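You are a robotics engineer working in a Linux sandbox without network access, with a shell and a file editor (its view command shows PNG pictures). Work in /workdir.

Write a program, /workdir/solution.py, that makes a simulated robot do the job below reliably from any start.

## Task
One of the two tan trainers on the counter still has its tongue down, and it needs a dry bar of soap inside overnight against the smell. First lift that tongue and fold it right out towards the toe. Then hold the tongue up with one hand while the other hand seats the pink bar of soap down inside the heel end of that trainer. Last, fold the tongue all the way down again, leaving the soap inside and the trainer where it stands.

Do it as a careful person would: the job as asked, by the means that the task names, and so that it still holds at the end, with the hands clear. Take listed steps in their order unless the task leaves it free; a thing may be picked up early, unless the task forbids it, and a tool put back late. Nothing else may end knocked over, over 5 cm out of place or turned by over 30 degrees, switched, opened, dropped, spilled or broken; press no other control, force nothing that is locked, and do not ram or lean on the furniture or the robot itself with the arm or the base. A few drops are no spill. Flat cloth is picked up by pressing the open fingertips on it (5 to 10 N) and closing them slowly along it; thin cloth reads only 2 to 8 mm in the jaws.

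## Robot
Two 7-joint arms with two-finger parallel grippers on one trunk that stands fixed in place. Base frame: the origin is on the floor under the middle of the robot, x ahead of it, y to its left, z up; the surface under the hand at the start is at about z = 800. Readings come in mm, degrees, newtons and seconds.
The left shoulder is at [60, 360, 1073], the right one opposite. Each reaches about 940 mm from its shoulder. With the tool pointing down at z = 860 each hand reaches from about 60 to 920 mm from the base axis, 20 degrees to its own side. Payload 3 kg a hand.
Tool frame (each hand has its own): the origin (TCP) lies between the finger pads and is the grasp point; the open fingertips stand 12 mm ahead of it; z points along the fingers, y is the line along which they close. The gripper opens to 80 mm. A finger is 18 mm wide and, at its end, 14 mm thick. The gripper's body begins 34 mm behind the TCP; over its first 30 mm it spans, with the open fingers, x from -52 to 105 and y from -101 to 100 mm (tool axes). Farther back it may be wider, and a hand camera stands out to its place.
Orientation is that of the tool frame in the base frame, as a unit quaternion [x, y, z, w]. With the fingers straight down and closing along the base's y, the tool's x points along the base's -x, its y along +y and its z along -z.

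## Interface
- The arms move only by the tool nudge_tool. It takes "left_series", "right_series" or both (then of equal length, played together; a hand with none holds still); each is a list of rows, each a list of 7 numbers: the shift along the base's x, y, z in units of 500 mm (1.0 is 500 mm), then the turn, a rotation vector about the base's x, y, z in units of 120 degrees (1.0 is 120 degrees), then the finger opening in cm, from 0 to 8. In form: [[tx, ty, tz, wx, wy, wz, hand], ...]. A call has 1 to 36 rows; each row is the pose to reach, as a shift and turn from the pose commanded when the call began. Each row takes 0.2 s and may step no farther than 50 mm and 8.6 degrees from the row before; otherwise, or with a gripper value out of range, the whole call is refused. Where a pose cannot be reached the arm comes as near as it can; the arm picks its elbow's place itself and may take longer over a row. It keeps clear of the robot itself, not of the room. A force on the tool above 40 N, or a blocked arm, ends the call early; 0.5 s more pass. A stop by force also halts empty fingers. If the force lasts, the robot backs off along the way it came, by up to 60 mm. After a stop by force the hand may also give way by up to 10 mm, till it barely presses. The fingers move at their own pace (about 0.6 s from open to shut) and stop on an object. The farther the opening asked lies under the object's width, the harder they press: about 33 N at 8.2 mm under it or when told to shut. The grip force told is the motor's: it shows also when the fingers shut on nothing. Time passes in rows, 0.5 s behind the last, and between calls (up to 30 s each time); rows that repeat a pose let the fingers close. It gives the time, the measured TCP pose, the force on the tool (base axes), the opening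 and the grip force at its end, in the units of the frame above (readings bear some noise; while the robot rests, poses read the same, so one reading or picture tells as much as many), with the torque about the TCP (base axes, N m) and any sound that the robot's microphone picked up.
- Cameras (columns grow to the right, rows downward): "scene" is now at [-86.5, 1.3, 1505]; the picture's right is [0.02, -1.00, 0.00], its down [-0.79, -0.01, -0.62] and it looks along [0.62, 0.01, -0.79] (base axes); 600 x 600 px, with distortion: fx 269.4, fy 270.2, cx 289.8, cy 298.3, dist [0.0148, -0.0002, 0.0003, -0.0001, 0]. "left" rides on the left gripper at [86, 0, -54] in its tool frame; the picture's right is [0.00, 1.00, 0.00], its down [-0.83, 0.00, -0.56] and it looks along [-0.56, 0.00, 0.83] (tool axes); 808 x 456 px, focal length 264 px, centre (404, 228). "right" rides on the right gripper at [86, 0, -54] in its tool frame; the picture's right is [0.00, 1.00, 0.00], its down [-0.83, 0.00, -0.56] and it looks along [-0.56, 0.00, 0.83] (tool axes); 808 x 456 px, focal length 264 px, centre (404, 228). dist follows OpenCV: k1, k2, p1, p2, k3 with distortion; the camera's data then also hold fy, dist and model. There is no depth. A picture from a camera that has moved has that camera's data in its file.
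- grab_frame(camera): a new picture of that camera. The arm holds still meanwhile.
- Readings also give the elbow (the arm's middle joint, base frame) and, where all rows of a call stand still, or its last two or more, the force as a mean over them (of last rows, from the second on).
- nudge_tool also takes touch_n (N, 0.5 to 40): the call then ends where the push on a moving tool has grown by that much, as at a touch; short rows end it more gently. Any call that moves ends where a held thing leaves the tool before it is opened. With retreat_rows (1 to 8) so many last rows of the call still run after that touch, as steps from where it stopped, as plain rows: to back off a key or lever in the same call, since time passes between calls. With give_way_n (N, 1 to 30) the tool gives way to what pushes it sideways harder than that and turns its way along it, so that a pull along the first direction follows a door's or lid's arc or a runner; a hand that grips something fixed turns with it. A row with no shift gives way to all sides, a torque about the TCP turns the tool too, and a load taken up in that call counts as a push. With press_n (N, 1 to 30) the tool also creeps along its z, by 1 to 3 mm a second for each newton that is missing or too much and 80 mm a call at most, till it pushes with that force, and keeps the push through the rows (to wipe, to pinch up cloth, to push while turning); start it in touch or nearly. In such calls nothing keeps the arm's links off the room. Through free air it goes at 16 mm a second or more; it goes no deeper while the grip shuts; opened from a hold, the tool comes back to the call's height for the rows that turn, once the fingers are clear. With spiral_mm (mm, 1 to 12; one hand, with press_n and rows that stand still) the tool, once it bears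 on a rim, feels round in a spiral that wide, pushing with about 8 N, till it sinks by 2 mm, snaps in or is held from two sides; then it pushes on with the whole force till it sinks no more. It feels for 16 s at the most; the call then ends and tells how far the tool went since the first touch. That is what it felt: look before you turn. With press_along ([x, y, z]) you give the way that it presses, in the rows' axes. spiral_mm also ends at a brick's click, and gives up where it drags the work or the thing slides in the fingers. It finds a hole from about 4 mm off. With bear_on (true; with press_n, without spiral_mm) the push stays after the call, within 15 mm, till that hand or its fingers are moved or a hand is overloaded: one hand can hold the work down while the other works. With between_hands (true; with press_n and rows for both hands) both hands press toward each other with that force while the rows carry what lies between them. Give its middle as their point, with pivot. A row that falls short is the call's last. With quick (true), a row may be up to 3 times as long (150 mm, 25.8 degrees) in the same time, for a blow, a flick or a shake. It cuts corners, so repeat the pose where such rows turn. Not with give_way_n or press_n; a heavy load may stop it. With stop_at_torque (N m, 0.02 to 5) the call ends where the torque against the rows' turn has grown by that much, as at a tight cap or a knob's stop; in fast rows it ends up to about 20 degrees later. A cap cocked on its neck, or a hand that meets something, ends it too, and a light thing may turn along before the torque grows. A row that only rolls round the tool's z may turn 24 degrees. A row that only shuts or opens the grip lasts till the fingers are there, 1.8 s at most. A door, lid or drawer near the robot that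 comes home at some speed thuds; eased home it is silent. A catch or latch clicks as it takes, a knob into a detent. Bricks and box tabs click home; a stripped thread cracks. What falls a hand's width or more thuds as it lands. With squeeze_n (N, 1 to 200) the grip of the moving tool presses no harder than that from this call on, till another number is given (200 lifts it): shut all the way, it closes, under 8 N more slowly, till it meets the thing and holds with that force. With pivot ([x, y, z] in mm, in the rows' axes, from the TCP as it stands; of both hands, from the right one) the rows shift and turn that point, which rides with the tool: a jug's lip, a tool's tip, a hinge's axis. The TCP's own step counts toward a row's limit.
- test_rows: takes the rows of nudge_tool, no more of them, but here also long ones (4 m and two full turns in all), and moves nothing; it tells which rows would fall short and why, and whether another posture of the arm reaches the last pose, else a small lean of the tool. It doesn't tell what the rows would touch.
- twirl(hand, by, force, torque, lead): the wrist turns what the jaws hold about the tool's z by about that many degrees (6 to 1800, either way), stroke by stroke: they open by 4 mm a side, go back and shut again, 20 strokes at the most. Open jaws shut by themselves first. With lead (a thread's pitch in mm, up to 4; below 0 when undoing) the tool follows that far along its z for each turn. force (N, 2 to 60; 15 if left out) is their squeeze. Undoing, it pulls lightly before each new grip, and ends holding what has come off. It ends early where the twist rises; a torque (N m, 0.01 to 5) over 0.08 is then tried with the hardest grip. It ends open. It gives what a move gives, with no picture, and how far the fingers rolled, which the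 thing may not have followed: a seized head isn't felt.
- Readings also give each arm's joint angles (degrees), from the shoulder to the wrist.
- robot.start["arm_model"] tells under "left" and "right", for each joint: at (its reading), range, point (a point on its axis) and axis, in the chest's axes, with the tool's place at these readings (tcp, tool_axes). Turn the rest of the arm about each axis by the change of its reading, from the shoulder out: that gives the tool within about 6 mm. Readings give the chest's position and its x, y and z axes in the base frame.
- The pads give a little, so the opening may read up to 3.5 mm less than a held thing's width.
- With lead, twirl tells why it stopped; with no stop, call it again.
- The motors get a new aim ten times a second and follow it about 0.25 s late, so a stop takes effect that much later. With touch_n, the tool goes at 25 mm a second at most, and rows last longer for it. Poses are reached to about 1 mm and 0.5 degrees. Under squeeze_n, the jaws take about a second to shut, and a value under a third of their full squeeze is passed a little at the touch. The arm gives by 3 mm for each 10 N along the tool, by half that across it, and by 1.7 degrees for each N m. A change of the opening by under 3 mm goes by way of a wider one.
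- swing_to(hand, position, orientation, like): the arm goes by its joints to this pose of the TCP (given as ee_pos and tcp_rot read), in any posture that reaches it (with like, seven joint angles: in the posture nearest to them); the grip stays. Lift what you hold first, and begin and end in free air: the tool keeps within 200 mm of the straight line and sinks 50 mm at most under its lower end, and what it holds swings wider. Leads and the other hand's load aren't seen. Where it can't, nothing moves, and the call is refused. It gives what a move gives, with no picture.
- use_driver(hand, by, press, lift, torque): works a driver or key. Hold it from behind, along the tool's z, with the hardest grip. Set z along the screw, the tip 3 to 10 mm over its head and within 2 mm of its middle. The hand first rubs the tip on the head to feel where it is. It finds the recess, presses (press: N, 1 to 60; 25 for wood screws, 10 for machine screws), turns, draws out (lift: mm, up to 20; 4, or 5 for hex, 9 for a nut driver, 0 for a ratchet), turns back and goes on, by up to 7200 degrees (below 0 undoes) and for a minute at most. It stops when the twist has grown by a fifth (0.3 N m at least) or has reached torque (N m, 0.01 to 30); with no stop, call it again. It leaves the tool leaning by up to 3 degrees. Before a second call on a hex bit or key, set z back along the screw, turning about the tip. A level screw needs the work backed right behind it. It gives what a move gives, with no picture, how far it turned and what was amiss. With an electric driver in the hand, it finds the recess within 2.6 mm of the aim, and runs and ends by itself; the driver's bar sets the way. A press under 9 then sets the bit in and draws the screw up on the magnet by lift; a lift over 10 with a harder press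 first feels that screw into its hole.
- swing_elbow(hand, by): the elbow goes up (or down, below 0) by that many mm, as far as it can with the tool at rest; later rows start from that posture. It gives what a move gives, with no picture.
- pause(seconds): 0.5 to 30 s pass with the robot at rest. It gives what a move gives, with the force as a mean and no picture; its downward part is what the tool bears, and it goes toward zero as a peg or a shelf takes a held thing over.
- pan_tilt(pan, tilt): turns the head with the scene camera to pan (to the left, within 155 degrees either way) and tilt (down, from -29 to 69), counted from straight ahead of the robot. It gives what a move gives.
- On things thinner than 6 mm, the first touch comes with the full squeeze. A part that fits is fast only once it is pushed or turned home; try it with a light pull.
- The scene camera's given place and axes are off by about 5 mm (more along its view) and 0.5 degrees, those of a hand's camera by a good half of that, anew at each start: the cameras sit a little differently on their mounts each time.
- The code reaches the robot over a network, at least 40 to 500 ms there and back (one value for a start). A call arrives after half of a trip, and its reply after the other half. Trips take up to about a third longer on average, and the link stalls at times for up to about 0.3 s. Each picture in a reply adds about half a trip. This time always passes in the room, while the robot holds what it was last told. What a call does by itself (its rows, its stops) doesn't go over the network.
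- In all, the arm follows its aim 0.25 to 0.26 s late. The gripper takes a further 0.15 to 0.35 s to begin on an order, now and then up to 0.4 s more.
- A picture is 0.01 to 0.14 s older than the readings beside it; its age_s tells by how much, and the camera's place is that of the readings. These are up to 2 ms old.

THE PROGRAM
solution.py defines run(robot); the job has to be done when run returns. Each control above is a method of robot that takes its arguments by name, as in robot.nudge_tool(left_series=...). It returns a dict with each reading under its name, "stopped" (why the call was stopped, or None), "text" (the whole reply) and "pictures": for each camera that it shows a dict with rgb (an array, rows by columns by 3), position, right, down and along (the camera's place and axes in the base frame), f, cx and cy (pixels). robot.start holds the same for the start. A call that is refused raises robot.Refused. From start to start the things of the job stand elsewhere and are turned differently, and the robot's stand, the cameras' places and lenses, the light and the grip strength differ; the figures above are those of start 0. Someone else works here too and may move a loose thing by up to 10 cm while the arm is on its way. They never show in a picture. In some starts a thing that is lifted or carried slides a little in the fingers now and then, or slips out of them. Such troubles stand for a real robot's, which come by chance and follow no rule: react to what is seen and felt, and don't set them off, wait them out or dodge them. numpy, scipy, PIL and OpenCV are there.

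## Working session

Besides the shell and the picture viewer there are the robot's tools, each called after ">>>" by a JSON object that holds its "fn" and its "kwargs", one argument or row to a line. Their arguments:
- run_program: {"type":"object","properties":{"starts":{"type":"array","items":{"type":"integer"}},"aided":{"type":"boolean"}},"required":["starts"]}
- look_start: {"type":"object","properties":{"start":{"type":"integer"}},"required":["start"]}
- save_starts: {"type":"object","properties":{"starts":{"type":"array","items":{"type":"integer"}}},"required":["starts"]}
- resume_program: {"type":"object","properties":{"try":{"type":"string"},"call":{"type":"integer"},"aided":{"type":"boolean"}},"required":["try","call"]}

Start 0 reads:
t: 0.0
left_ee_pos: [564.0, 338.5, 1139.1]
left_tcp_rot: [0.0, 1.0, 0.0, 0.0]
left_wrist_force: [0.5, -0.2, 0.8]
left_moment: [0.01, 0.0, 0.04]
left_gripper_width: 79.9
left_grasp_force: 0.0
left_joint angles: [1.6, -9.9, 0.8, 119.6, 0.1, 70.2, 2.3]
left_elbow: [85.4, 359.4, 1399.9]
right_ee_pos: [627.5, -250.3, 1224.2]
right_tcp_rot: [0.0, 1.0, 0.0, 0.0]
right_wrist_force: [0.0, 1.1, 0.4]
right_moment: [0.0, -0.01, 0.0]
right_gripper_width: 79.9
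right_grasp_force: 0.2
right_joint angles: [6.9, 3.2, 4.2, 92.0, -0.2, 84.8, 11.1]
right_elbow: [157.9, -345.0, 1382.6]
chest position: [0.0, -0.0, 1073.0]
chest axes: [[1.0, -0.0002, 0.0], [0.0002, 1.0, 0.0], [0.0, 0.0, 1.0]]
head pan, tilt: [1.0, 51.8]
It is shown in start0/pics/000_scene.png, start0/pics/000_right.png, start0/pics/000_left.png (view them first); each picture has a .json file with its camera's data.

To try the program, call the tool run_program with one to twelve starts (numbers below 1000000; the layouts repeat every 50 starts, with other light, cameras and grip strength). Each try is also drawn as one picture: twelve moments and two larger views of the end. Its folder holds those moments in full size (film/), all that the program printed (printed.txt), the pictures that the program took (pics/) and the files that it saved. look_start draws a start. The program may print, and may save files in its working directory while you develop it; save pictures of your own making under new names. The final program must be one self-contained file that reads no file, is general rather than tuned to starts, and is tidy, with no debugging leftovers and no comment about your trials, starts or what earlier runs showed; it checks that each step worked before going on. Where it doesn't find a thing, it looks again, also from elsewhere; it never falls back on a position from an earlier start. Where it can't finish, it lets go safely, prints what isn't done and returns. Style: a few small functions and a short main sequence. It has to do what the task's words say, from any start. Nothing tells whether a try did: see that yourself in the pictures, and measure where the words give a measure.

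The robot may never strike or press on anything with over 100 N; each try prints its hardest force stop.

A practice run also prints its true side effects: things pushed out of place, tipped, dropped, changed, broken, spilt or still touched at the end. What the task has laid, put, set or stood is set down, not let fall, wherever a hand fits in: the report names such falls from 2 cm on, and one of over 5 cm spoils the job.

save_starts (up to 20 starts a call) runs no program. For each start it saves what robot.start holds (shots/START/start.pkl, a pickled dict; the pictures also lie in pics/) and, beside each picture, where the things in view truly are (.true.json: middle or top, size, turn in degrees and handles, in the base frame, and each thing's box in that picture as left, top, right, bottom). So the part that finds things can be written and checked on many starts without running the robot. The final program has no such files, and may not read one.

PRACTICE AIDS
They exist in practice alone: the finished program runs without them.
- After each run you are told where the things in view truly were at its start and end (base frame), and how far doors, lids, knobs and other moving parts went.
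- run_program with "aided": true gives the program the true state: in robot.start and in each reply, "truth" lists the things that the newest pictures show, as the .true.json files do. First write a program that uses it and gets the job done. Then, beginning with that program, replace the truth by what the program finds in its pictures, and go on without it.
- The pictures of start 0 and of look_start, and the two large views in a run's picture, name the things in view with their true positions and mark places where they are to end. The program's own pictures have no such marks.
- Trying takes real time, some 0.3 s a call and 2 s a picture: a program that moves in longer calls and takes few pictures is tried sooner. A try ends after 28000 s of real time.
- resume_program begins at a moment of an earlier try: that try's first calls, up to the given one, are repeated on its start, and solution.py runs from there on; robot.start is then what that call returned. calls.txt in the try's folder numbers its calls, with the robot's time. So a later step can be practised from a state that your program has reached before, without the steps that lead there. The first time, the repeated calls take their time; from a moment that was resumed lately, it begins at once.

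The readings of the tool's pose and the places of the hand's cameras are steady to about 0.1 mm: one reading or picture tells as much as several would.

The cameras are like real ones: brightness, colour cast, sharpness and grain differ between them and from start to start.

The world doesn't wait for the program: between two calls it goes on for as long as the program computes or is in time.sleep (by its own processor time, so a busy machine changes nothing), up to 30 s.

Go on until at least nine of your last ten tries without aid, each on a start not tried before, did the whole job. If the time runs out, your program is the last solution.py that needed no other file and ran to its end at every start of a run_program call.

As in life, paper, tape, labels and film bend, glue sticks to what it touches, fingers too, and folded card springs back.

```bash
cd /workdir; ls -laR . | head -50; cat start0/pics/*.json; nproc; free -g; python3 -V; pip list 2>/dev/null
```

```text
.:
total 16
drwxr-xr-x  4 agent agent 4096 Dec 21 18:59 .
drwxr-xr-x 22 root  root  4096 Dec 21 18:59 ..
drwxr-xr-x  2 agent agent 4096 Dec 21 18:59 pics
drwxr-xr-x  3 agent agent 4096 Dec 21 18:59 start0

./pics:
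total 8
drwxr-xr-x 2 agent agent 4096 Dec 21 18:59 .
drwxr-xr-x 4 agent agent 4096 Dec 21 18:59 ..

./start0:
total 12
drwxr-xr-x 3 agent agent 4096 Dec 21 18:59 .
drwxr-xr-x 4 agent agent 4096 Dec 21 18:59 ..
drwxr-xr-x 2 agent agent 4096 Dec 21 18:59 pics

./start0/pics:
total 1500
drwxr-xr-x 2 agent agent   4096 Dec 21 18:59 .
drwxr-xr-x 3 agent agent   4096 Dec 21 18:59 ..
-rw-r--r-- 1 agent agent    193 Jan  1  1970 000_left.json
-rw-r--r-- 1 agent agent 482330 Jan  1  1970 000_left.png
-rw-r--r-- 1 agent agent    191 Jan  1  1970 000_right.json
-rw-r--r-- 1 agent agent 543789 Jan  1  1970 000_right.png
-rw-r--r-- 1 agent agent    273 Jan  1  1970 000_scene.json
-rw-r--r-- 1 agent agent 483993 Jan  1  1970 000_scene.png
{"position": [476.4, 339.1, 1191.3], "right": [0.0001, 1.0, 0.0005], "down": [0.8262, -0.0003, 0.5632], "along": [0.5632, 0.0003, -0.8262], "f": 264.5, "cx": 404.0, "cy": 228.0, "age_s": 0.026}{"position": [542.0, -250.1, 1279.4], "right": [0.0004, 1.0, 0.0003], "down": [0.8265, -0.0005, 0.5629], "along": [0.5629, 0.0, -0.8265], "f": 264.5, "cx": 404.0, "cy": 228.0, "age_s": 0.043}{"position": [-86.5, 1.3, 1505.0], "right": [0.0164, -0.9999, 0.0], "down": [-0.7855, -0.0129, -0.6188], "along": [0.6187, 0.0102, -0.7856], "f": 269.4, "cx": 289.8, "cy": 298.3, "fy": 270.2, "dist": [0.0148, -0.0002, 0.0003, -0.0001, 0], "model": "radial", "age_s": 0.032}2
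               total        used        free      shared  buff/cache   available
Mem:               3           0           3           0           0           3
Swap:              0           0           0
Python 3.13.15
```

View /workdir/start0/pics/000_scene.png

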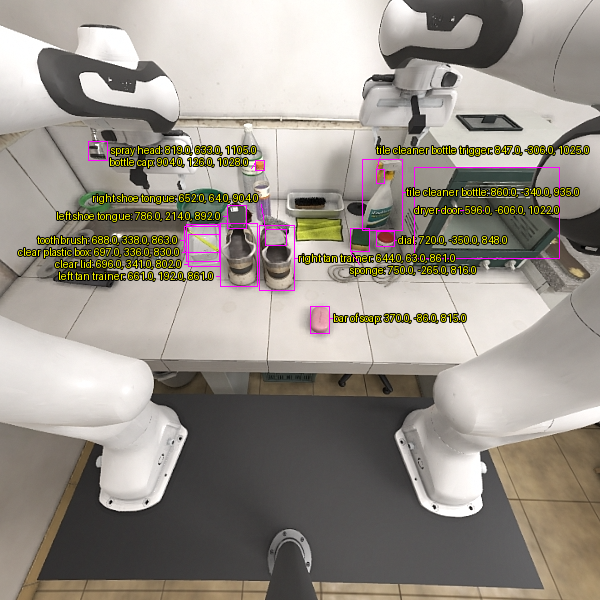

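View /workdir/start0/pics/000_right.png

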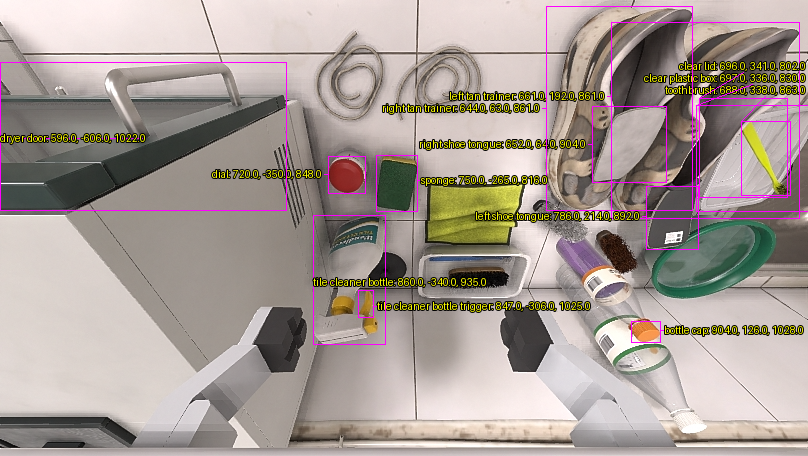

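View /workdir/start0/pics/000_left.png

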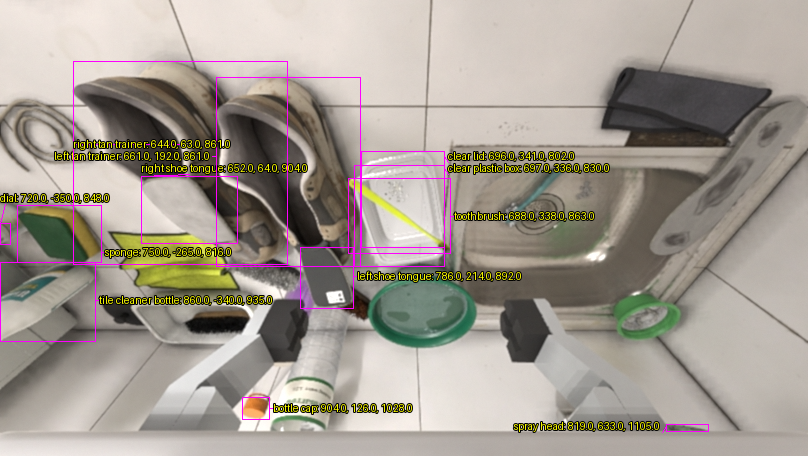

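>>> {"fn": "save_starts", "kwargs": {
  "starts": [0,1,2,3,4,5,6,7,8,9,10,11,12,13,14,15,16,17,18,19]
}}

```text
shots/0: start.pkl, pics/000_scene.true.json, pics/000_right.true.json, pics/000_left.true.json
shots/1: start.pkl, pics/000_scene.true.json, pics/000_right.true.json, pics/000_left.true.json
shots/2: start.pkl, pics/000_scene.true.json, pics/000_right.true.json, pics/000_left.true.json
shots/3: start.pkl, pics/000_scene.true.json, pics/000_right.true.json, pics/000_left.true.json
shots/4: start.pkl, pics/000_scene.true.json, pics/000_right.true.json, pics/000_left.true.json
shots/5: start.pkl, pics/000_scene.true.json, pics/000_right.true.json, pics/000_left.true.json
shots/6: start.pkl, pics/000_scene.true.json, pics/000_right.true.json, pics/000_left.true.json
shots/7: start.pkl, pics/000_scene.true.json, pics/000_right.true.json, pics/000_left.true.json
shots/8: start.pkl, pics/000_scene.true.json, pics/000_right.true.json, pics/000_left.true.json
shots/9: start.pkl, pics/000_scene.true.json, pics/000_right.true.json, pics/000_left.true.json
shots/10: start.pkl, pics/000_scene.true.json, pics/000_right.true.json, pics/000_left.true.json
shots/11: start.pkl, pics/000_scene.true.json, pics/000_right.true.json, pics/000_left.true.json
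shots/12: start.pkl, pics/000_scene.true.json, pics/000_right.true.json, pics/000_left.true.json
shots/13: start.pkl, pics/000_scene.true.json, pics/000_right.true.json, pics/000_left.true.json
shots/14: start.pkl, pics/000_scene.true.json, pics/000_right.true.json, pics/000_left.true.json
shots/15: start.pkl, pics/000_scene.true.json, pics/000_right.true.json, pics/000_left.true.json
shots/16: start.pkl, pics/000_scene.true.json, pics/000_right.true.json, pics/000_left.true.json
shots/17: start.pkl, pics/000_scene.true.json, pics/000_right.true.json, pics/000_left.true.json
shots/18: start.pkl, pics/000_scene.true.json, pics/000_right.true.json, pics/000_left.true.json
shots/19: start.pkl, pics/000_scene.true.json, pics/000_right.true.json, pics/000_left.true.json
```

```bash
cd /workdir; ls -R shots | head -40; python3 -c "import numpy, scipy, cv2, PIL; print(numpy.__version__, scipy.__version__, cv2.__version__, PIL.__version__)"; python3 -c "import matplotlib; print(matplotlib.__version__)"; python3 -c "import sklearn"; python3 -c "import torch"; which gcc g++ cc
```

```text
shots:
0
1
10
11
12
13
14
15
16
17
18
19
2
3
4
5
6
7
8
9

shots/0:
pics
start.pkl

shots/0/pics:
000_left.json
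000_left.png
000_left.true.json
000_right.json
000_right.png
000_right.true.json
000_scene.json
000_scene.png
000_scene.true.json

shots/1:
pics
start.pkl
2.3.5 1.16.1 4.12.0 12.3.0Traceback (most recent call last):
  File "<string>", line 1, in <module>
    import matplotlib; print(matplotlib.__version__)
    ^^^^^^^^^^^^^^^^^
ModuleNotFoundError: No module named 'matplotlib'
Traceback (most recent call last):
  File "<string>", line 1, in <module>
    import sklearn
ModuleNotFoundError: No module named 'sklearn'
Traceback (most recent call last):
  File "<string>", line 1, in <module>
    import torch
ModuleNotFoundError: No module named 'torch'
which: no gcc in (/usr/local/sbin:/usr/local/bin:/usr/sbin:/usr/bin:/sbin:/bin)
which: no g++ in (/usr/local/sbin:/usr/local/bin:/usr/sbin:/usr/bin:/sbin:/bin)
which: no cc in (/usr/local/sbin:/usr/local/bin:/usr/sbin:/usr/bin:/sbin:/bin)
```

```bash
cd /workdir; cat shots/0/pics/000_scene.true.json; echo; python3 -c "
import pickle
s=pickle.load(open('shots/0/start.pkl','rb'))
for k,v in s.items():
    if k=='pictures':
        for c,p in v.items(): print(c,{a:(b.shape if a=='rgb' else b) for a,b in p.items()})
    else: print(k,':',v)
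"
```

```text
{"time_s": 0.0, "things": [{"name": "right shoe tongue", "centre": [652.0, 64.0, 904.0], "handles": [[613.0, 59.0, 911.0]], "moves": "turns", "axis": [-0.14, 0.99, 0.0], "pivot": [710.0, 73.0, 888.0], "now": -0.0, "shut_open": [0.0, 160.0], "box": [265, 229, 286, 245]}, {"name": "bar of soap", "centre": [370.0, -86.0, 815.0], "size": [87.0, 57.0, 30.0], "yaw": -7.0, "tilt": 0, "foot_top_z": [800.0, 830.0], "box": [310, 306, 329, 333]}, {"name": "inside of the right trainer", "top": [645.0, 61.0, 836.0], "size": [276.0, 92.0], "yaw": 8.0}, {"name": "tile cleaner bottle trigger", "centre": [847.0, -306.0, 1025.0], "handles": [[845.0, -299.0, 1020.0]], "moves": "turns", "axis": [-0.94, -0.34, 0.0], "pivot": [849.0, -310.0, 1048.0], "now": -0.0, "shut_open": [0.0, 20.0], "box": [376, 169, 384, 183]}, {"name": "toothbrush", "centre": [688.0, 338.0, 863.0], "size": [192.0, 13.0, 13.0], "yaw": 51.0, "tilt": 2, "foot_top_z": [855.0, 871.0], "box": [184, 226, 220, 252]}, {"name": "clear plastic box", "centre": [697.0, 336.0, 830.0], "size": [109.0, 164.0, 53.0], "yaw": -78.0, "tilt": 1, "foot_top_z": [803.0, 857.0], "box": [186, 224, 219, 261]}, {"name": "left tan trainer", "centre": [661.0, 192.0, 861.0], "size": [309.0, 118.0, 121.0], "yaw": 10.0, "tilt": 0, "foot_top_z": [800.0, 921.0], "box": [220, 223, 257, 286]}, {"name": "left shoe tongue", "centre": [786.0, 214.0, 892.0], "handles": [[825.0, 221.0, 899.0]], "moves": "turns", "axis": [-0.18, 0.98, 0.0], "pivot": [726.0, 203.0, 888.0], "now": 159.7, "shut_open": [0.0, 160.0], "box": [227, 205, 246, 228]}, {"name": "clear lid", "centre": [696.0, 341.0, 802.0], "size": [112.0, 166.0, 3.0], "yaw": -78.0, "tilt": 1, "foot_top_z": [800.0, 805.0], "box": [188, 234, 220, 266]}, {"name": "spray head", "centre": [819.0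, 633.0, 1105.0], "handles": [[822.0, 634.0, 1110.0]], "moves": "turns", "axis": [0.0, -1.0, 0.0], "pivot": [832.0, 634.0, 1126.0], "now": 0.0, "shut_open": [-25.0, 30.0], "box": [88, 141, 107, 160]}, {"name": "dial", "centre": [720.0, -350.0, 848.0], "moves": "turns", "axis": [0.0, 0.0, -1.0], "pivot": [720.0, -350.0, 839.0], "now": 0.0, "shut_open": [0.0, 355.0], "box": [376, 231, 394, 246]}, {"name": "dryer door", "centre": [596.0, -606.0, 1022.0], "handles": [[553.0, -435.0, 1025.0]], "moves": "turns", "axis": [0.0, 0.0, 1.0], "pivot": [591.0, -817.0, 1000.0], "now": 0.0, "shut_open": [0.0, 115.0], "box": [414, 167, 559, 258]}, {"name": "tile cleaner bottle", "centre": [860.0, -340.0, 935.0], "size": [111.0, 58.0, 270.0], "yaw": -70.0, "tilt": 0, "foot_top_z": [800.0, 1070.0], "box": [362, 159, 402, 230]}, {"name": "bottle cap", "centre": [904.0, 126.0, 1028.0], "size": [31.0, 31.0, 16.0], "yaw": -140.0, "tilt": 0, "foot_top_z": [1020.0, 1036.0], "box": [255, 160, 264, 170]}, {"name": "right tan trainer", "centre": [644.0, 63.0, 861.0], "size": [309.0, 117.0, 121.0], "yaw": 8.0, "tilt": 0, "foot_top_z": [800.0, 921.0], "box": [259, 225, 294, 290]}, {"name": "sponge", "centre": [750.0, -265.0, 816.0], "corners": [[799.0, -243.0, 803.0], [711.0, -228.0, 803.0], [701.0, -287.0, 817.0], [789.0, -302.0, 829.0]], "top_z": 832.0, "box": [350, 228, 369, 251]}]}
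stopped : None
text : t: 0.0
left_ee_pos: [564.0, 338.5, 1139.1]
left_tcp_rot: [0.0, 1.0, 0.0, 0.0]
left_wrist_force: [0.5, -0.2, 0.8]
left_moment: [0.01, 0.0, 0.04]
left_gripper_width: 79.9
left_grasp_force: 0.0
left_joint angles: [1.6, -9.9, 0.8, 119.6, 0.1, 70.2, 2.3]
left_elbow: [85.4, 359.4, 1399.9]
right_ee_pos: [627.5, -250.3, 1224.2]
right_tcp_rot: [0.0, 1.0, 0.0, 0.0]
right_wrist_force: [0.0, 1.1, 0.4]
right_moment: [0.0, -0.01, 0.0]
right_gripper_width: 79.9
right_grasp_force: 0.2
right_joint angles: [6.9, 3.2, 4.2, 92.0, -0.2, 84.8, 11.1]
right_elbow: [157.9, -345.0, 1382.6]
chest position: [0.0, -0.0, 1073.0]
chest axes: [[1.0, -0.0002, 0.0], [0.0002, 1.0, 0.0], [0.0, 0.0, 1.0]]
head pan, tilt: [1.0, 51.8]
t : 0.0
left_ee_pos : [564.0, 338.5, 1139.1]
left_tcp_rot : [0.0, 1.0, 0.0, 0.0]
left_wrist_force : [0.5, -0.2, 0.8]
left_moment : [0.01, 0.0, 0.04]
left_gripper_width : 79.9
left_grasp_force : 0.0
left_joint angles : [1.6, -9.9, 0.8, 119.6, 0.1, 70.2, 2.3]
left_elbow : [85.4, 359.4, 1399.9]
right_ee_pos : [627.5, -250.3, 1224.2]
right_tcp_rot : [0.0, 1.0, 0.0, 0.0]
right_wrist_force : [0.0, 1.1, 0.4]
right_moment : [0.0, -0.01, 0.0]
right_gripper_width : 79.9
right_grasp_force : 0.2
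right_joint angles : [6.9, 3.2, 4.2, 92.0, -0.2, 84.8, 11.1]
right_elbow : [157.9, -345.0, 1382.6]
chest position : [0.0, -0.0, 1073.0]
chest axes : [[1.0, -0.0002, 0.0], [0.0002, 1.0, 0.0], [0.0, 0.0, 1.0]]
head pan, tilt : [1.0, 51.8]
scene {'position': array([-8.650e+01,  1.300e+00,  1.505e+03]), 'right': array([ 0.0164, -0.9999,  0.    ]), 'down': array([-0.7855, -0.0129, -0.6188]), 'along': array([ 0.6187,  0.0102, -0.7856]), 'f': 269.4, 'cx': 289.8, 'cy': 298.3, 'fy': 270.2, 'dist': array([ 0.0148, -0.0002,  0.0003, -0.0001,  0.    ]), 'model': 'radial', 'age_s': 0.032, 'rgb': (600, 600, 3)}
right {'position': array([ 542. , -250.1, 1279.4]), 'right': array([4.e-04, 1.e+00, 3.e-04]), 'down': array([ 8.265e-01, -5.000e-04,  5.629e-01]), 'along': array([ 0.5629,  0.    , -0.8265]), 'f': 264.5, 'cx': 404.0, 'cy': 228.0, 'age_s': 0.043, 'rgb': (456, 808, 3)}
left {'position': array([ 476.4,  339.1, 1191.3]), 'right': array([1.e-04, 1.e+00, 5.e-04]), 'down': array([ 8.262e-01, -3.000e-04,  5.632e-01]), 'along': array([ 5.632e-01,  3.000e-04, -8.262e-01]), 'f': 264.5, 'cx': 404.0, 'cy': 228.0, 'age_s': 0.026, 'rgb': (456, 808, 3)}
arm_model : {'left': {'at': [1.6, -9.85, 0.79, 119.64, 0.14, 70.2, 2.33], 'range': [[-164.0, 164.0], [-99.0, 99.0], [-164.0, 164.0], [6.0, 174.0], [-164.0, 164.0], [-33.0, 179.0], [-209.0, 119.0]], 'point': [[60.0, 360.0, 0.0], [60.0, 360.0, 0.0], [5.9, 361.5, 311.3], [87.2, 358.1, 325.5], [476.1, 342.1, 273.1], [476.1, 342.1, 273.1], [564.0, 338.5, 166.1]], 'axis': [[0.0, 0.0, -1.0], [0.028, 0.9996, 0.0], [0.1711, -0.0048, -0.9853], [0.0415, 0.9991, 0.0024], [-0.9402, 0.0383, 0.3385], [0.0407, 0.9992, 0.0001], [-0.0002, -0.0001, 1.0]], 'slides': [False, False, False, False, False, False, False], 'tcp': [564.0, 338.5, 66.1], 'tool_axes': [[-1.0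, 0.0001, -0.0002], [0.0001, 1.0, 0.0001], [0.0002, 0.0001, -1.0]]}, 'right': {'at': [6.87, 3.23, 4.22, 91.99, -0.24, 84.79, 11.12], 'range': [[-164.0, 164.0], [-99.0, 99.0], [-164.0, 164.0], [6.0, 174.0], [-164.0, 164.0], [-33.0, 179.0], [-209.0, 119.0]], 'point': [[60.0, -360.0, 0.0], [60.0, -360.0, 0.0], [77.7, -357.9, 315.5], [158.5, -342.0, 310.9], [541.2, -267.2, 358.1], [541.2, -267.2, 358.1], [627.5, -250.3, 251.1]], 'axis': [[0.0, 0.0, 1.0], [-0.1197, 0.9928, 0.0], [0.0559, 0.0067, 0.9984], [-0.1923, 0.9813, 0.0041], [0.9772, 0.1919, -0.0908], [-0.1927, 0.9813, 0.0], [0.0, 0.0, -1.0]], 'slides': [False, False, False, False, False, False, False], 'tcp': [627.5, -250.3, 151.1], 'tool_axes': [[-1.0, 0.0003, 0.0], [0.0003, 1.0, 0.0], [0.0, 0.0, -1.0]]}}
```

>>> {"fn": "save_starts", "kwargs": {
  "starts": [20,21,22,23,24,25,26,27,28,29,30,31,32,33,34,35,36,37,38,39]
}}

```text
shots/20: start.pkl, pics/000_scene.true.json, pics/000_right.true.json, pics/000_left.true.json
shots/21: start.pkl, pics/000_scene.true.json, pics/000_right.true.json, pics/000_left.true.json
shots/22: start.pkl, pics/000_scene.true.json, pics/000_right.true.json, pics/000_left.true.json
shots/23: start.pkl, pics/000_scene.true.json, pics/000_right.true.json, pics/000_left.true.json
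shots/24: start.pkl, pics/000_scene.true.json, pics/000_right.true.json, pics/000_left.true.json
shots/25: start.pkl, pics/000_scene.true.json, pics/000_right.true.json, pics/000_left.true.json
shots/26: start.pkl, pics/000_scene.true.json, pics/000_right.true.json, pics/000_left.true.json
shots/27: start.pkl, pics/000_scene.true.json, pics/000_right.true.json, pics/000_left.true.json
shots/28: start.pkl, pics/000_scene.true.json, pics/000_right.true.json, pics/000_left.true.json
shots/29: start.pkl, pics/000_scene.true.json, pics/000_right.true.json, pics/000_left.true.json
shots/30: start.pkl, pics/000_scene.true.json, pics/000_right.true.json, pics/000_left.true.json
shots/31: start.pkl, pics/000_scene.true.json, pics/000_right.true.json, pics/000_left.true.json
shots/32: start.pkl, pics/000_scene.true.json, pics/000_right.true.json, pics/000_left.true.json
shots/33: start.pkl, pics/000_scene.true.json, pics/000_right.true.json, pics/000_left.true.json
shots/34: start.pkl, pics/000_scene.true.json, pics/000_right.true.json, pics/000_left.true.json
shots/35: start.pkl, pics/000_scene.true.json, pics/000_right.true.json, pics/000_left.true.json
shots/36: start.pkl, pics/000_scene.true.json, pics/000_right.true.json, pics/000_left.true.json
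shots/37: start.pkl, pics/000_scene.true.json, pics/000_right.true.json, pics/000_left.true.json
shots/38: start.pkl, pics/000_scene.true.json, pics/000_right.true.json, pics/000_left.true.json
shots/39: start.pkl, pics/000_scene.true.json, pics/000_right.true.json, pics/000_left.true.json
```

>>> {"fn": "save_starts", "kwargs": {
  "starts": [40,41,42,43,44,45,46,47,48,49]
}}

```text
shots/40: start.pkl, pics/000_scene.true.json, pics/000_right.true.json, pics/000_left.true.json
shots/41: start.pkl, pics/000_scene.true.json, pics/000_right.true.json, pics/000_left.true.json
shots/42: start.pkl, pics/000_scene.true.json, pics/000_right.true.json, pics/000_left.true.json
shots/43: start.pkl, pics/000_scene.true.json, pics/000_right.true.json, pics/000_left.true.json
shots/44: start.pkl, pics/000_scene.true.json, pics/000_right.true.json, pics/000_left.true.json
shots/45: start.pkl, pics/000_scene.true.json, pics/000_right.true.json, pics/000_left.true.json
shots/46: start.pkl, pics/000_scene.true.json, pics/000_right.true.json, pics/000_left.true.json
shots/47: start.pkl, pics/000_scene.true.json, pics/000_right.true.json, pics/000_left.true.json
shots/48: start.pkl, pics/000_scene.true.json, pics/000_right.true.json, pics/000_left.true.json
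shots/49: start.pkl, pics/000_scene.true.json, pics/000_right.true.json, pics/000_left.true.json
```

```bash
cd /workdir; mkdir -p dev; cat > dev/truth.py <<'E'
import json,pickle,numpy as np
def truth(i):
    d={}
    for c in ('left','right','scene'):
        for t in json.load(open(f'/workdir/shots/{i}/pics/000_{c}.true.json'))['things']:
            d[t['name']]=t
    return d
def start(i): return pickle.load(open(f'/workdir/shots/{i}/start.pkl','rb'))
if __name__=='__main__':
    names={}
    for i in range(50):
        d=truth(i); s=start(i)
        for n in d: names[n]=names.get(n,0)+1
        out=f'{i:2d} '
        for side in ('left','right'):
            t=d.get(side+' tan trainer'); g=d.get(side+' shoe tongue')
            out+=f"{side[0]} {[int(x) for x in t['centre']]} {[int(x) for x in t['size']]} y{t['yaw']:4.0f} a{g['now']:4.0f} | "
        t=d.get('bar of soap')
        out+=f"soap {[int(x) for x in t['centre']]} {[int(x) for x in t['size']]} y{t['yaw']:4.0f}" if t else 'no soap'
        print(out, [int(x) for x in s['left_ee_pos']],[int(x) for x in s['right_ee_pos']])
    print(names)
E
python3 dev/truth.py
```

```text
 0 l [661, 192, 861] [309, 118, 121] y  10 a 160 | r [644, 63, 861] [309, 117, 121] y   8 a  -0 | soap [370, -86, 815] [87, 57, 30] y  -7 [564, 338, 1139] [627, -250, 1224]
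 1 l [611, 192, 861] [309, 118, 121] y  10 a 160 | r [594, 63, 861] [309, 117, 121] y   8 a  -0 | soap [340, -127, 815] [87, 57, 30] y-151 [588, 292, 1131] [657, -170, 1206]
 2 l [611, 192, 861] [309, 118, 121] y  10 a 160 | r [594, 63, 861] [309, 117, 121] y   8 a  -0 | soap [409, -176, 815] [87, 57, 30] y -67 [490, 224, 1153] [602, -263, 1221]
 3 l [661, 192, 861] [309, 118, 121] y  10 a 160 | r [644, 63, 861] [309, 117, 121] y   8 a  -0 | soap [480, -172, 815] [87, 57, 30] y -98 [494, 195, 1152] [540, -187, 1167]
 4 l [611, 242, 861] [309, 118, 121] y  10 a 160 | r [594, 113, 861] [309, 117, 121] y   8 a  -0 | soap [334, -31, 815] [87, 57, 30] y -32 [417, 308, 1191] [571, -110, 1139]Traceback (most recent call last):
  File "/workdir/dev/truth.py", line 17, in <module>
    out+=f"{side[0]} {[int(x) for x in t['centre']]} {[int(x) for x in t['size']]} y{t['yaw']:4.0f} a{g['now']:4.0f} | "
                                       ~^^^^^^^^^^
TypeError: 'NoneType' object is not subscriptable
```

```bash
cd /workdir; cat > dev/truth.py <<'E'
import json,pickle,numpy as np
def truth(i):
    d={}
    for c in ('left','right','scene'):
        for t in json.load(open(f'/workdir/shots/{i}/pics/000_{c}.true.json'))['things']:
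            d[t['name']]=t
    return d
def start(i): return pickle.load(open(f'/workdir/shots/{i}/start.pkl','rb'))
if __name__=='__main__':
    names={}
    for i in range(50):
        d=truth(i); s=start(i)
        for n in d: names[n]=names.get(n,0)+1
        out=f'{i:2d} '
        for side in ('left','right'):
            t=d.get(side+' tan trainer'); g=d.get(side+' shoe tongue')
            out+=f"{side[0]} {[int(x) for x in t['centre']]} y{t['yaw']:3.0f}" if t else 'none'
            out+=f" a{g['now']:4.0f} | " if g else ' none | '
        t=d.get('bar of soap')
        out+=f"soap {[int(x) for x in t['centre']]} {[int(x) for x in t['size']]} y{t['yaw']:4.0f}" if t else 'no soap'
        print(out, [int(x) for x in s['left_ee_pos']],[int(x) for x in s['right_ee_pos']], s['head pan, tilt'])
    print(names)
E
python3 dev/truth.py
```

```text
 0 l [661, 192, 861] y 10 a 160 | r [644, 63, 861] y  8 a  -0 | soap [370, -86, 815] [87, 57, 30] y  -7 [564, 338, 1139] [627, -250, 1224] [1.0, 51.8]
 1 l [611, 192, 861] y 10 a 160 | r [594, 63, 861] y  8 a  -0 | soap [340, -127, 815] [87, 57, 30] y-151 [588, 292, 1131] [657, -170, 1206] [7.4, 43.7]
 2 l [611, 192, 861] y 10 a 160 | r [594, 63, 861] y  8 a  -0 | soap [409, -176, 815] [87, 57, 30] y -67 [490, 224, 1153] [602, -263, 1221] [-18.6, 45.5]
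 3 l [661, 192, 861] y 10 a 160 | r [644, 63, 861] y  8 a  -0 | soap [480, -172, 815] [87, 57, 30] y -98 [494, 195, 1152] [540, -187, 1167] [-12.2, 37.4]
 4 l [611, 242, 861] y 10 a 160 | r [594, 113, 861] y  8 a  -0 | soap [334, -31, 815] [87, 57, 30] y -32 [417, 308, 1191] [571, -110, 1139] [15.1, 46.9]
 5 l [661, 142, 861] y 10 a 160 | none a  -0 | soap [377, -180, 815] [87, 57, 30] y -62 [594, 278, 1208] [499, -240, 1172] [0.4, 54.8]
 6 l [711, 192, 861] y 10 a 160 | r [694, 63, 861] y  8 a  -0 | soap [527, -132, 815] [87, 57, 30] y  14 [563, 256, 1180] [585, -216, 1196] [-12.6, 50.8]
 7 l [711, 192, 861] y 10 a 160 | r [694, 63, 861] y  8 a  -0 | soap [487, -114, 815] [87, 57, 30] y 156 [574, 251, 1118] [594, -158, 1165] [-1.3, 48.1]
 8 l [661, 192, 861] y 10 a 160 | r [644, 63, 861] y  8 a  -0 | soap [450, -211, 815] [87, 57, 30] y-104 [549, 199, 1185] [579, -266, 1156] [-4.4, 41.5]
 9 l [661, 192, 861] y 10 a 160 | r [644, 63, 861] y  8 a  -0 | soap [418, -96, 815] [87, 57, 30] y-136 [525, 291, 1158] [585, -170, 1179] [-8.7, 38.2]
10 l [711, 242, 861] y 10 none | none a  -0 | soap [496, -124, 815] [87, 57, 30] y-127 [467, 303, 1205] [570, -120, 1215] [11.2, 44.9]
11 l [661, 192, 861] y 10 a 160 | r [644, 63, 861] y  8 a  -0 | soap [377, -123, 815] [87, 57, 30] y -45 [522, 230, 1214] [562, -153, 1158] [-10.3, 54.5]
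12 none none | r [694, 113, 861] y  8 a  -0 | soap [420, -29, 815] [87, 57, 30] y-147 [471, 317, 1225] [617, -118, 1141] [19.1, 46.2]
13 l [661, 192, 861] y 10 a 160 | r [644, 63, 861] y  8 a  -0 | soap [427, -161, 815] [87, 57, 30] y -49 [534, 206, 1178] [568, -264, 1225] [-5.0, 44.7]
14 l [711, 192, 861] y 10 a 160 | r [694, 63, 861] y  8 a  -0 | soap [444, -172, 815] [87, 57, 30] y 135 [531, 213, 1151] [544, -156, 1196] [-14.4, 37.0]
15 l [661, 192, 861] y 10 a 160 | r [644, 63, 861] y  8 a  -0 | soap [392, -96, 815] [87, 57, 30] y-125 [514, 249, 1123] [515, -221, 1128] [4.1, 39.4]
16 l [711, 192, 861] y 10 a 160 | r [694, 63, 861] y  8 a  -0 | soap [433, -129, 815] [87, 57, 30] y  -6 [495, 246, 1155] [561, -219, 1222] [-8.6, 39.0]
17 l [661, 192, 861] y 10 a 160 | r [644, 63, 861] y  8 a  -0 | soap [365, -69, 815] [87, 57, 30] y  79 [495, 198, 1147] [529, -135, 1131] [14.0, 41.4]
18 l [661, 192, 861] y 10 a 160 | r [644, 63, 861] y  8 a  -0 | soap [416, -193, 815] [87, 57, 30] y-165 [492, 228, 1126] [552, -209, 1128] [-16.5, 39.0]
19 l [661, 242, 861] y 10 a 160 | r [644, 113, 861] y  8 a  -0 | soap [417, -76, 815] [87, 57, 30] y  51 [605, 333, 1189] [591, -147, 1207] [-7.4, 39.0]
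20 l [711, 192, 861] y 10 a 160 | r [694, 63, 861] y  8 a  -0 | soap [489, -174, 815] [87, 57, 30] y   7 [593, 350, 1177] [529, -195, 1139] [7.2, 37.9]
21 l [611, 192, 861] y 10 a 160 | none a  -0 | soap [380, -174, 815] [87, 57, 30] y 104 [591, 214, 1207] [611, -219, 1163] [-13.6, 44.2]
22 l [611, 192, 861] y 10 a 160 | r [594, 63, 861] y  8 a  -0 | soap [432, -183, 815] [87, 57, 30] y 136 [585, 219, 1201] [492, -165, 1123] [-17.0, 40.4]
23 l [661, 192, 861] y 10 a 160 | none a  -0 | soap [472, -214, 815] [87, 57, 30] y 122 [601, 299, 1206] [522, -231, 1183] [-13.9, 53.2]
24 l [661, 242, 861] y 10 a 160 | none a  -0 | soap [387, -88, 815] [87, 57, 30] y -60 [490, 334, 1223] [518, -88, 1222] [12.2, 55.2]
25 l [661, 192, 861] y 10 a 160 | r [644, 63, 861] y  8 a  -0 | soap [376, -66, 815] [87, 57, 30] y -81 [560, 281, 1147] [494, -207, 1177] [-9.5, 42.9]
26 l [711, 192, 861] y 10 a 160 | r [694, 63, 861] y  8 a  -0 | soap [467, -74, 815] [87, 57, 30] y  88 [574, 340, 1126] [633, -173, 1190] [-3.9, 46.7]
27 l [611, 192, 861] y 10 a 160 | r [594, 63, 861] y  8 a  -0 | soap [372, -92, 815] [87, 57, 30] y 157 [529, 303, 1204] [520, -154, 1217] [15.0, 46.6]
28 l [661, 242, 861] y 10 a 160 | r [644, 113, 861] y  8 a  -0 | soap [374, -14, 815] [87, 57, 30] y  20 [555, 280, 1177] [619, -173, 1215] [-6.9, 40.7]
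29 none a 160 | none a  -0 | soap [441, -179, 815] [87, 57, 30] y  82 [566, 324, 1227] [576, -233, 1150] [6.2, 48.9]
30 l [661, 242, 861] y 10 a 160 | r [644, 113, 861] y  8 a  -0 | soap [428, -147, 815] [87, 57, 30] y 140 [534, 333, 1140] [553, -223, 1200] [5.4, 51.2]
31 l [711, 142, 861] y 10 a 160 | none a  -0 | soap [458, -180, 815] [87, 57, 30] y-100 [604, 308, 1180] [481, -249, 1211] [-17.8, 40.9]
32 l [711, 192, 861] y 10 a 160 | r [694, 63, 861] y  8 a  -0 | soap [459, -113, 815] [87, 57, 30] y-165 [539, 219, 1124] [623, -194, 1173] [0.9, 52.0]
33 l [611, 242, 861] y 10 a 160 | none a  -0 | soap [401, -72, 815] [87, 57, 30] y 112 [485, 361, 1156] [621, -150, 1168] [5.6, 40.0]
34 l [711, 192, 861] y 10 none | none a  -0 | soap [441, -104, 815] [87, 57, 30] y -50 [535, 318, 1218] [627, -261, 1190] [-12.8, 40.3]
35 l [611, 242, 861] y 10 a 160 | r [594, 113, 861] y  8 a  -0 | soap [558, -26, 815] [87, 57, 30] y  14 [597, 351, 1142] [598, -96, 1154] [14.1, 37.6]
36 l [661, 142, 861] y 10 a 160 | none a  -0 | soap [438, -133, 815] [87, 57, 30] y -85 [574, 275, 1213] [558, -286, 1164] [2.5, 43.9]
37 l [611, 192, 861] y 10 a 160 | r [594, 63, 861] y  8 a  -0 | soap [378, -142, 815] [87, 57, 30] y -57 [496, 225, 1152] [562, -166, 1134] [-16.8, 44.9]
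38 l [611, 142, 861] y 10 a 160 | r [594, 13, 861] y  8 a  -0 | soap [367, -131, 815] [87, 57, 30] y  23 [518, 266, 1129] [565, -249, 1129] [0.7, 49.4]
39 l [661, 192, 861] y 10 a 160 | r [644, 63, 861] y  8 a  -0 | soap [390, -65, 815] [87, 57, 30] y -68 [557, 302, 1166] [578, -192, 1130] [9.7, 47.6]
40 l [611, 192, 861] y 10 a 160 | none a  -0 | soap [326, -74, 815] [87, 57, 30] y -55 [563, 314, 1158] [548, -237, 1213] [16.5, 47.0]
41 none a 160 | none a  -0 | soap [396, -212, 815] [87, 57, 30] y 159 [624, 271, 1210] [556, -276, 1120] [-16.4, 50.2]
42 l [661, 142, 861] y 10 a 160 | r [644, 13, 861] y  8 a  -0 | soap [468, -209, 815] [87, 57, 30] y 129 [614, 264, 1223] [558, -221, 1170] [3.4, 36.0]
43 l [711, 192, 861] y 10 none | none a  -0 | soap [475, -159, 815] [87, 57, 30] y  93 [513, 224, 1215] [612, -285, 1211] [-6.9, 42.7]
44 l [661, 192, 861] y 10 a 160 | r [644, 63, 861] y  8 a  -0 | soap [417, -165, 815] [87, 57, 30] y 125 [506, 209, 1197] [511, -174, 1137] [-14.6, 40.2]
45 l [611, 192, 861] y 10 a 160 | r [594, 63, 861] y  8 a  -0 | soap [362, -136, 815] [87, 57, 30] y  69 [466, 269, 1210] [567, -209, 1157] [-13.3, 56.4]
46 l [711, 192, 861] y 10 a 160 | r [694, 63, 861] y  8 a  -0 | soap [513, -94, 815] [87, 57, 30] y  18 [606, 241, 1135] [660, -205, 1192] [13.7, 32.8]
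47 l [611, 242, 861] y 10 a 160 | r [594, 113, 861] y  8 a  -0 | soap [400, -122, 815] [87, 57, 30] y 162 [447, 254, 1161] [605, -129, 1215] [-12.5, 52.7]
48 l [611, 192, 861] y 10 a 160 | r [594, 63, 861] y  8 a  -0 | soap [392, -96, 815] [87, 57, 30] y 135 [473, 277, 1133] [598, -192, 1211] [-1.7, 56.3]
49 l [661, 192, 861] y 10 a 160 | r [533, 23, 861] y  4 a  -0 | soap [399, -162, 815] [87, 57, 30] y  88 [552, 278, 1127] [508, -257, 1204] [-18.3, 42.8]
{'right shoe tongue': 50, 'bar of soap': 50, 'inside of the right trainer': 50, 'tile cleaner bottle trigger': 49, 'toothbrush': 48, 'clear plastic box': 42, 'left tan trainer': 47, 'left shoe tongue': 46, 'clear lid': 33, 'spray head': 17, 'dial': 46, 'dryer door': 18, 'tile cleaner bottle': 24, 'bottle cap': 32, 'right tan trainer': 37, 'sponge': 35, 'shoe soap bottle': 1, 'kitchen timer': 31, 'shoelace': 47, 'yellow-green cloth': 4, 'spray switch': 9}
```

```bash
cd /workdir; python3 -c "
import sys; sys.path.insert(0,'dev')
from truth import *
for i in range(50):
    d=truth(i); g=d['right shoe tongue']; n=d['inside of the right trainer']; l=d.get('left shoe tongue',{})
    print(i,g['pivot'],g['axis'],g['handles'],g['now'],n['top'],n['yaw'],l.get('pivot'))
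"
python3 -c "
from PIL import Image
for k in range(2):
    W=Image.new('RGB',(1800,1200))
    for j in range(6):
        i=[[1,2,5,10,12,21],[29,35,41,43,46,49]][k][j]
        W.paste(Image.open(f'/workdir/shots/{i}/pics/000_scene.png'),(600*(j%3),600*(j//3)))
    W.save(f'/workdir/dev/m{k}.png')
"
```

```text
0 [710.0, 73.0, 888.0] [-0.14, 0.99, 0.0] [[613.0, 59.0, 911.0]] -0.0 [645.0, 61.0, 836.0] 8.0 [726.0, 203.0, 888.0]
1 [660.0, 73.0, 888.0] [-0.14, 0.99, 0.0] [[563.0, 59.0, 911.0]] -0.0 [595.0, 61.0, 836.0] 8.0 [676.0, 203.0, 888.0]
2 [660.0, 73.0, 888.0] [-0.14, 0.99, 0.0] [[563.0, 59.0, 911.0]] -0.0 [595.0, 61.0, 836.0] 8.0 [676.0, 203.0, 888.0]
3 [710.0, 73.0, 888.0] [-0.14, 0.99, 0.0] [[613.0, 59.0, 911.0]] -0.0 [645.0, 61.0, 836.0] 8.0 [726.0, 203.0, 888.0]
4 [660.0, 123.0, 888.0] [-0.14, 0.99, 0.0] [[563.0, 109.0, 911.0]] -0.0 [595.0, 111.0, 836.0] 8.0 [676.0, 253.0, 888.0]
5 [710.0, 23.0, 888.0] [-0.14, 0.99, 0.0] [[613.0, 9.0, 911.0]] -0.0 [645.0, 11.0, 836.0] 8.0 [726.0, 153.0, 888.0]
6 [760.0, 73.0, 888.0] [-0.14, 0.99, 0.0] [[663.0, 59.0, 911.0]] -0.0 [695.0, 61.0, 836.0] 8.0 [776.0, 203.0, 888.0]
7 [760.0, 73.0, 888.0] [-0.14, 0.99, 0.0] [[663.0, 59.0, 911.0]] -0.0 [695.0, 61.0, 836.0] 8.0 [776.0, 203.0, 888.0]
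8 [710.0, 73.0, 888.0] [-0.14, 0.99, 0.0] [[613.0, 59.0, 911.0]] -0.0 [645.0, 61.0, 836.0] 8.0 [726.0, 203.0, 888.0]
9 [710.0, 73.0, 888.0] [-0.14, 0.99, 0.0] [[613.0, 59.0, 911.0]] -0.0 [645.0, 61.0, 836.0] 8.0 [726.0, 203.0, 888.0]
10 [760.0, 123.0, 888.0] [-0.14, 0.99, 0.0] [[663.0, 109.0, 911.0]] -0.0 [695.0, 111.0, 836.0] 8.0 None
11 [710.0, 73.0, 888.0] [-0.14, 0.99, 0.0] [[613.0, 59.0, 911.0]] -0.0 [645.0, 61.0, 836.0] 8.0 [726.0, 203.0, 888.0]
12 [760.0, 123.0, 888.0] [-0.14, 0.99, 0.0] [[663.0, 109.0, 911.0]] -0.0 [695.0, 111.0, 836.0] 8.0 None
13 [710.0, 73.0, 888.0] [-0.14, 0.99, 0.0] [[613.0, 59.0, 911.0]] -0.0 [645.0, 61.0, 836.0] 8.0 [726.0, 203.0, 888.0]
14 [760.0, 73.0, 888.0] [-0.14, 0.99, 0.0] [[663.0, 59.0, 911.0]] -0.0 [695.0, 61.0, 836.0] 8.0 [776.0, 203.0, 888.0]
15 [710.0, 73.0, 888.0] [-0.14, 0.99, 0.0] [[613.0, 59.0, 911.0]] -0.0 [645.0, 61.0, 836.0] 8.0 [726.0, 203.0, 888.0]
16 [760.0, 73.0, 888.0] [-0.14, 0.99, 0.0] [[663.0, 59.0, 911.0]] -0.0 [695.0, 61.0, 836.0] 8.0 [776.0, 203.0, 888.0]
17 [710.0, 73.0, 888.0] [-0.14, 0.99, 0.0] [[613.0, 59.0, 911.0]] -0.0 [645.0, 61.0, 836.0] 8.0 [726.0, 203.0, 888.0]
18 [710.0, 73.0, 888.0] [-0.14, 0.99, 0.0] [[613.0, 59.0, 911.0]] -0.0 [645.0, 61.0, 836.0] 8.0 [726.0, 203.0, 888.0]
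19 [710.0, 123.0, 888.0] [-0.14, 0.99, 0.0] [[613.0, 109.0, 911.0]] -0.0 [645.0, 111.0, 836.0] 8.0 [726.0, 253.0, 888.0]
20 [760.0, 73.0, 888.0] [-0.14, 0.99, 0.0] [[663.0, 59.0, 911.0]] -0.0 [695.0, 61.0, 836.0] 8.0 [776.0, 203.0, 888.0]
21 [660.0, 73.0, 888.0] [-0.14, 0.99, 0.0] [[563.0, 59.0, 911.0]] -0.0 [595.0, 61.0, 836.0] 8.0 [676.0, 203.0, 888.0]
22 [660.0, 73.0, 888.0] [-0.14, 0.99, 0.0] [[563.0, 59.0, 911.0]] -0.0 [595.0, 61.0, 836.0] 8.0 [676.0, 203.0, 888.0]
23 [710.0, 73.0, 888.0] [-0.14, 0.99, 0.0] [[613.0, 59.0, 911.0]] -0.0 [645.0, 61.0, 836.0] 8.0 [726.0, 203.0, 888.0]
24 [710.0, 123.0, 888.0] [-0.14, 0.99, 0.0] [[613.0, 109.0, 911.0]] -0.0 [645.0, 111.0, 836.0] 8.0 [726.0, 253.0, 888.0]
25 [710.0, 73.0, 888.0] [-0.14, 0.99, 0.0] [[613.0, 59.0, 911.0]] -0.0 [645.0, 61.0, 836.0] 8.0 [726.0, 203.0, 888.0]
26 [760.0, 73.0, 888.0] [-0.14, 0.99, 0.0] [[663.0, 59.0, 911.0]] -0.0 [695.0, 61.0, 836.0] 8.0 [776.0, 203.0, 888.0]
27 [660.0, 73.0, 888.0] [-0.14, 0.99, 0.0] [[563.0, 59.0, 911.0]] -0.0 [595.0, 61.0, 836.0] 8.0 [676.0, 203.0, 888.0]
28 [710.0, 123.0, 888.0] [-0.14, 0.99, 0.0] [[613.0, 109.0, 911.0]] -0.0 [645.0, 111.0, 836.0] 8.0 [726.0, 253.0, 888.0]
29 [710.0, 73.0, 888.0] [-0.14, 0.99, 0.0] [[613.0, 59.0, 911.0]] -0.0 [645.0, 61.0, 836.0] 8.0 [726.0, 203.0, 888.0]
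30 [710.0, 123.0, 888.0] [-0.14, 0.99, 0.0] [[613.0, 109.0, 911.0]] -0.0 [645.0, 111.0, 836.0] 8.0 [726.0, 253.0, 888.0]
31 [760.0, 23.0, 888.0] [-0.14, 0.99, 0.0] [[663.0, 9.0, 911.0]] -0.0 [695.0, 11.0, 836.0] 8.0 [776.0, 153.0, 888.0]
32 [760.0, 73.0, 888.0] [-0.14, 0.99, 0.0] [[663.0, 59.0, 911.0]] -0.0 [695.0, 61.0, 836.0] 8.0 [776.0, 203.0, 888.0]
33 [660.0, 123.0, 888.0] [-0.14, 0.99, 0.0] [[563.0, 109.0, 911.0]] -0.0 [595.0, 111.0, 836.0] 8.0 [676.0, 253.0, 888.0]
34 [760.0, 73.0, 888.0] [-0.14, 0.99, 0.0] [[663.0, 59.0, 911.0]] -0.0 [695.0, 61.0, 836.0] 8.0 None
35 [660.0, 123.0, 888.0] [-0.14, 0.99, 0.0] [[563.0, 109.0, 911.0]] -0.0 [595.0, 111.0, 836.0] 8.0 [676.0, 253.0, 888.0]
36 [710.0, 23.0, 888.0] [-0.14, 0.99, 0.0] [[613.0, 9.0, 911.0]] -0.0 [645.0, 11.0, 836.0] 8.0 [726.0, 153.0, 888.0]
37 [660.0, 73.0, 888.0] [-0.14, 0.99, 0.0] [[563.0, 59.0, 911.0]] -0.0 [595.0, 61.0, 836.0] 8.0 [676.0, 203.0, 888.0]
38 [660.0, 23.0, 888.0] [-0.14, 0.99, 0.0] [[563.0, 9.0, 911.0]] -0.0 [595.0, 11.0, 836.0] 8.0 [676.0, 153.0, 888.0]
39 [710.0, 73.0, 888.0] [-0.14, 0.99, 0.0] [[613.0, 59.0, 911.0]] -0.0 [645.0, 61.0, 836.0] 8.0 [726.0, 203.0, 888.0]
40 [660.0, 73.0, 888.0] [-0.14, 0.99, 0.0] [[563.0, 59.0, 911.0]] -0.0 [595.0, 61.0, 836.0] 8.0 [676.0, 203.0, 888.0]
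41 [660.0, 23.0, 888.0] [-0.14, 0.99, 0.0] [[563.0, 9.0, 911.0]] -0.0 [595.0, 11.0, 836.0] 8.0 [676.0, 153.0, 888.0]
42 [710.0, 23.0, 888.0] [-0.14, 0.99, 0.0] [[613.0, 9.0, 911.0]] -0.0 [645.0, 11.0, 836.0] 8.0 [726.0, 153.0, 888.0]
43 [760.0, 73.0, 888.0] [-0.14, 0.99, 0.0] [[663.0, 59.0, 911.0]] -0.0 [695.0, 61.0, 836.0] 8.0 None
44 [710.0, 73.0, 888.0] [-0.14, 0.99, 0.0] [[613.0, 59.0, 911.0]] -0.0 [645.0, 61.0, 836.0] 8.0 [726.0, 203.0, 888.0]
45 [660.0, 73.0, 888.0] [-0.14, 0.99, 0.0] [[563.0, 59.0, 911.0]] -0.0 [595.0, 61.0, 836.0] 8.0 [676.0, 203.0, 888.0]
46 [760.0, 73.0, 888.0] [-0.14, 0.99, 0.0] [[663.0, 59.0, 911.0]] -0.0 [695.0, 61.0, 836.0] 8.0 [776.0, 203.0, 888.0]
47 [660.0, 123.0, 888.0] [-0.14, 0.99, 0.0] [[563.0, 109.0, 911.0]] -0.0 [595.0, 111.0, 836.0] 8.0 [676.0, 253.0, 888.0]
48 [660.0, 73.0, 888.0] [-0.14, 0.99, 0.0] [[563.0, 59.0, 911.0]] -0.0 [595.0, 61.0, 836.0] 8.0 [676.0, 203.0, 888.0]
49 [600.0, 28.0, 888.0] [-0.07, 1.0, 0.0] [[502.0, 22.0, 911.0]] -0.0 [534.0, 21.0, 836.0] 4.0 [726.0, 203.0, 888.0]
```

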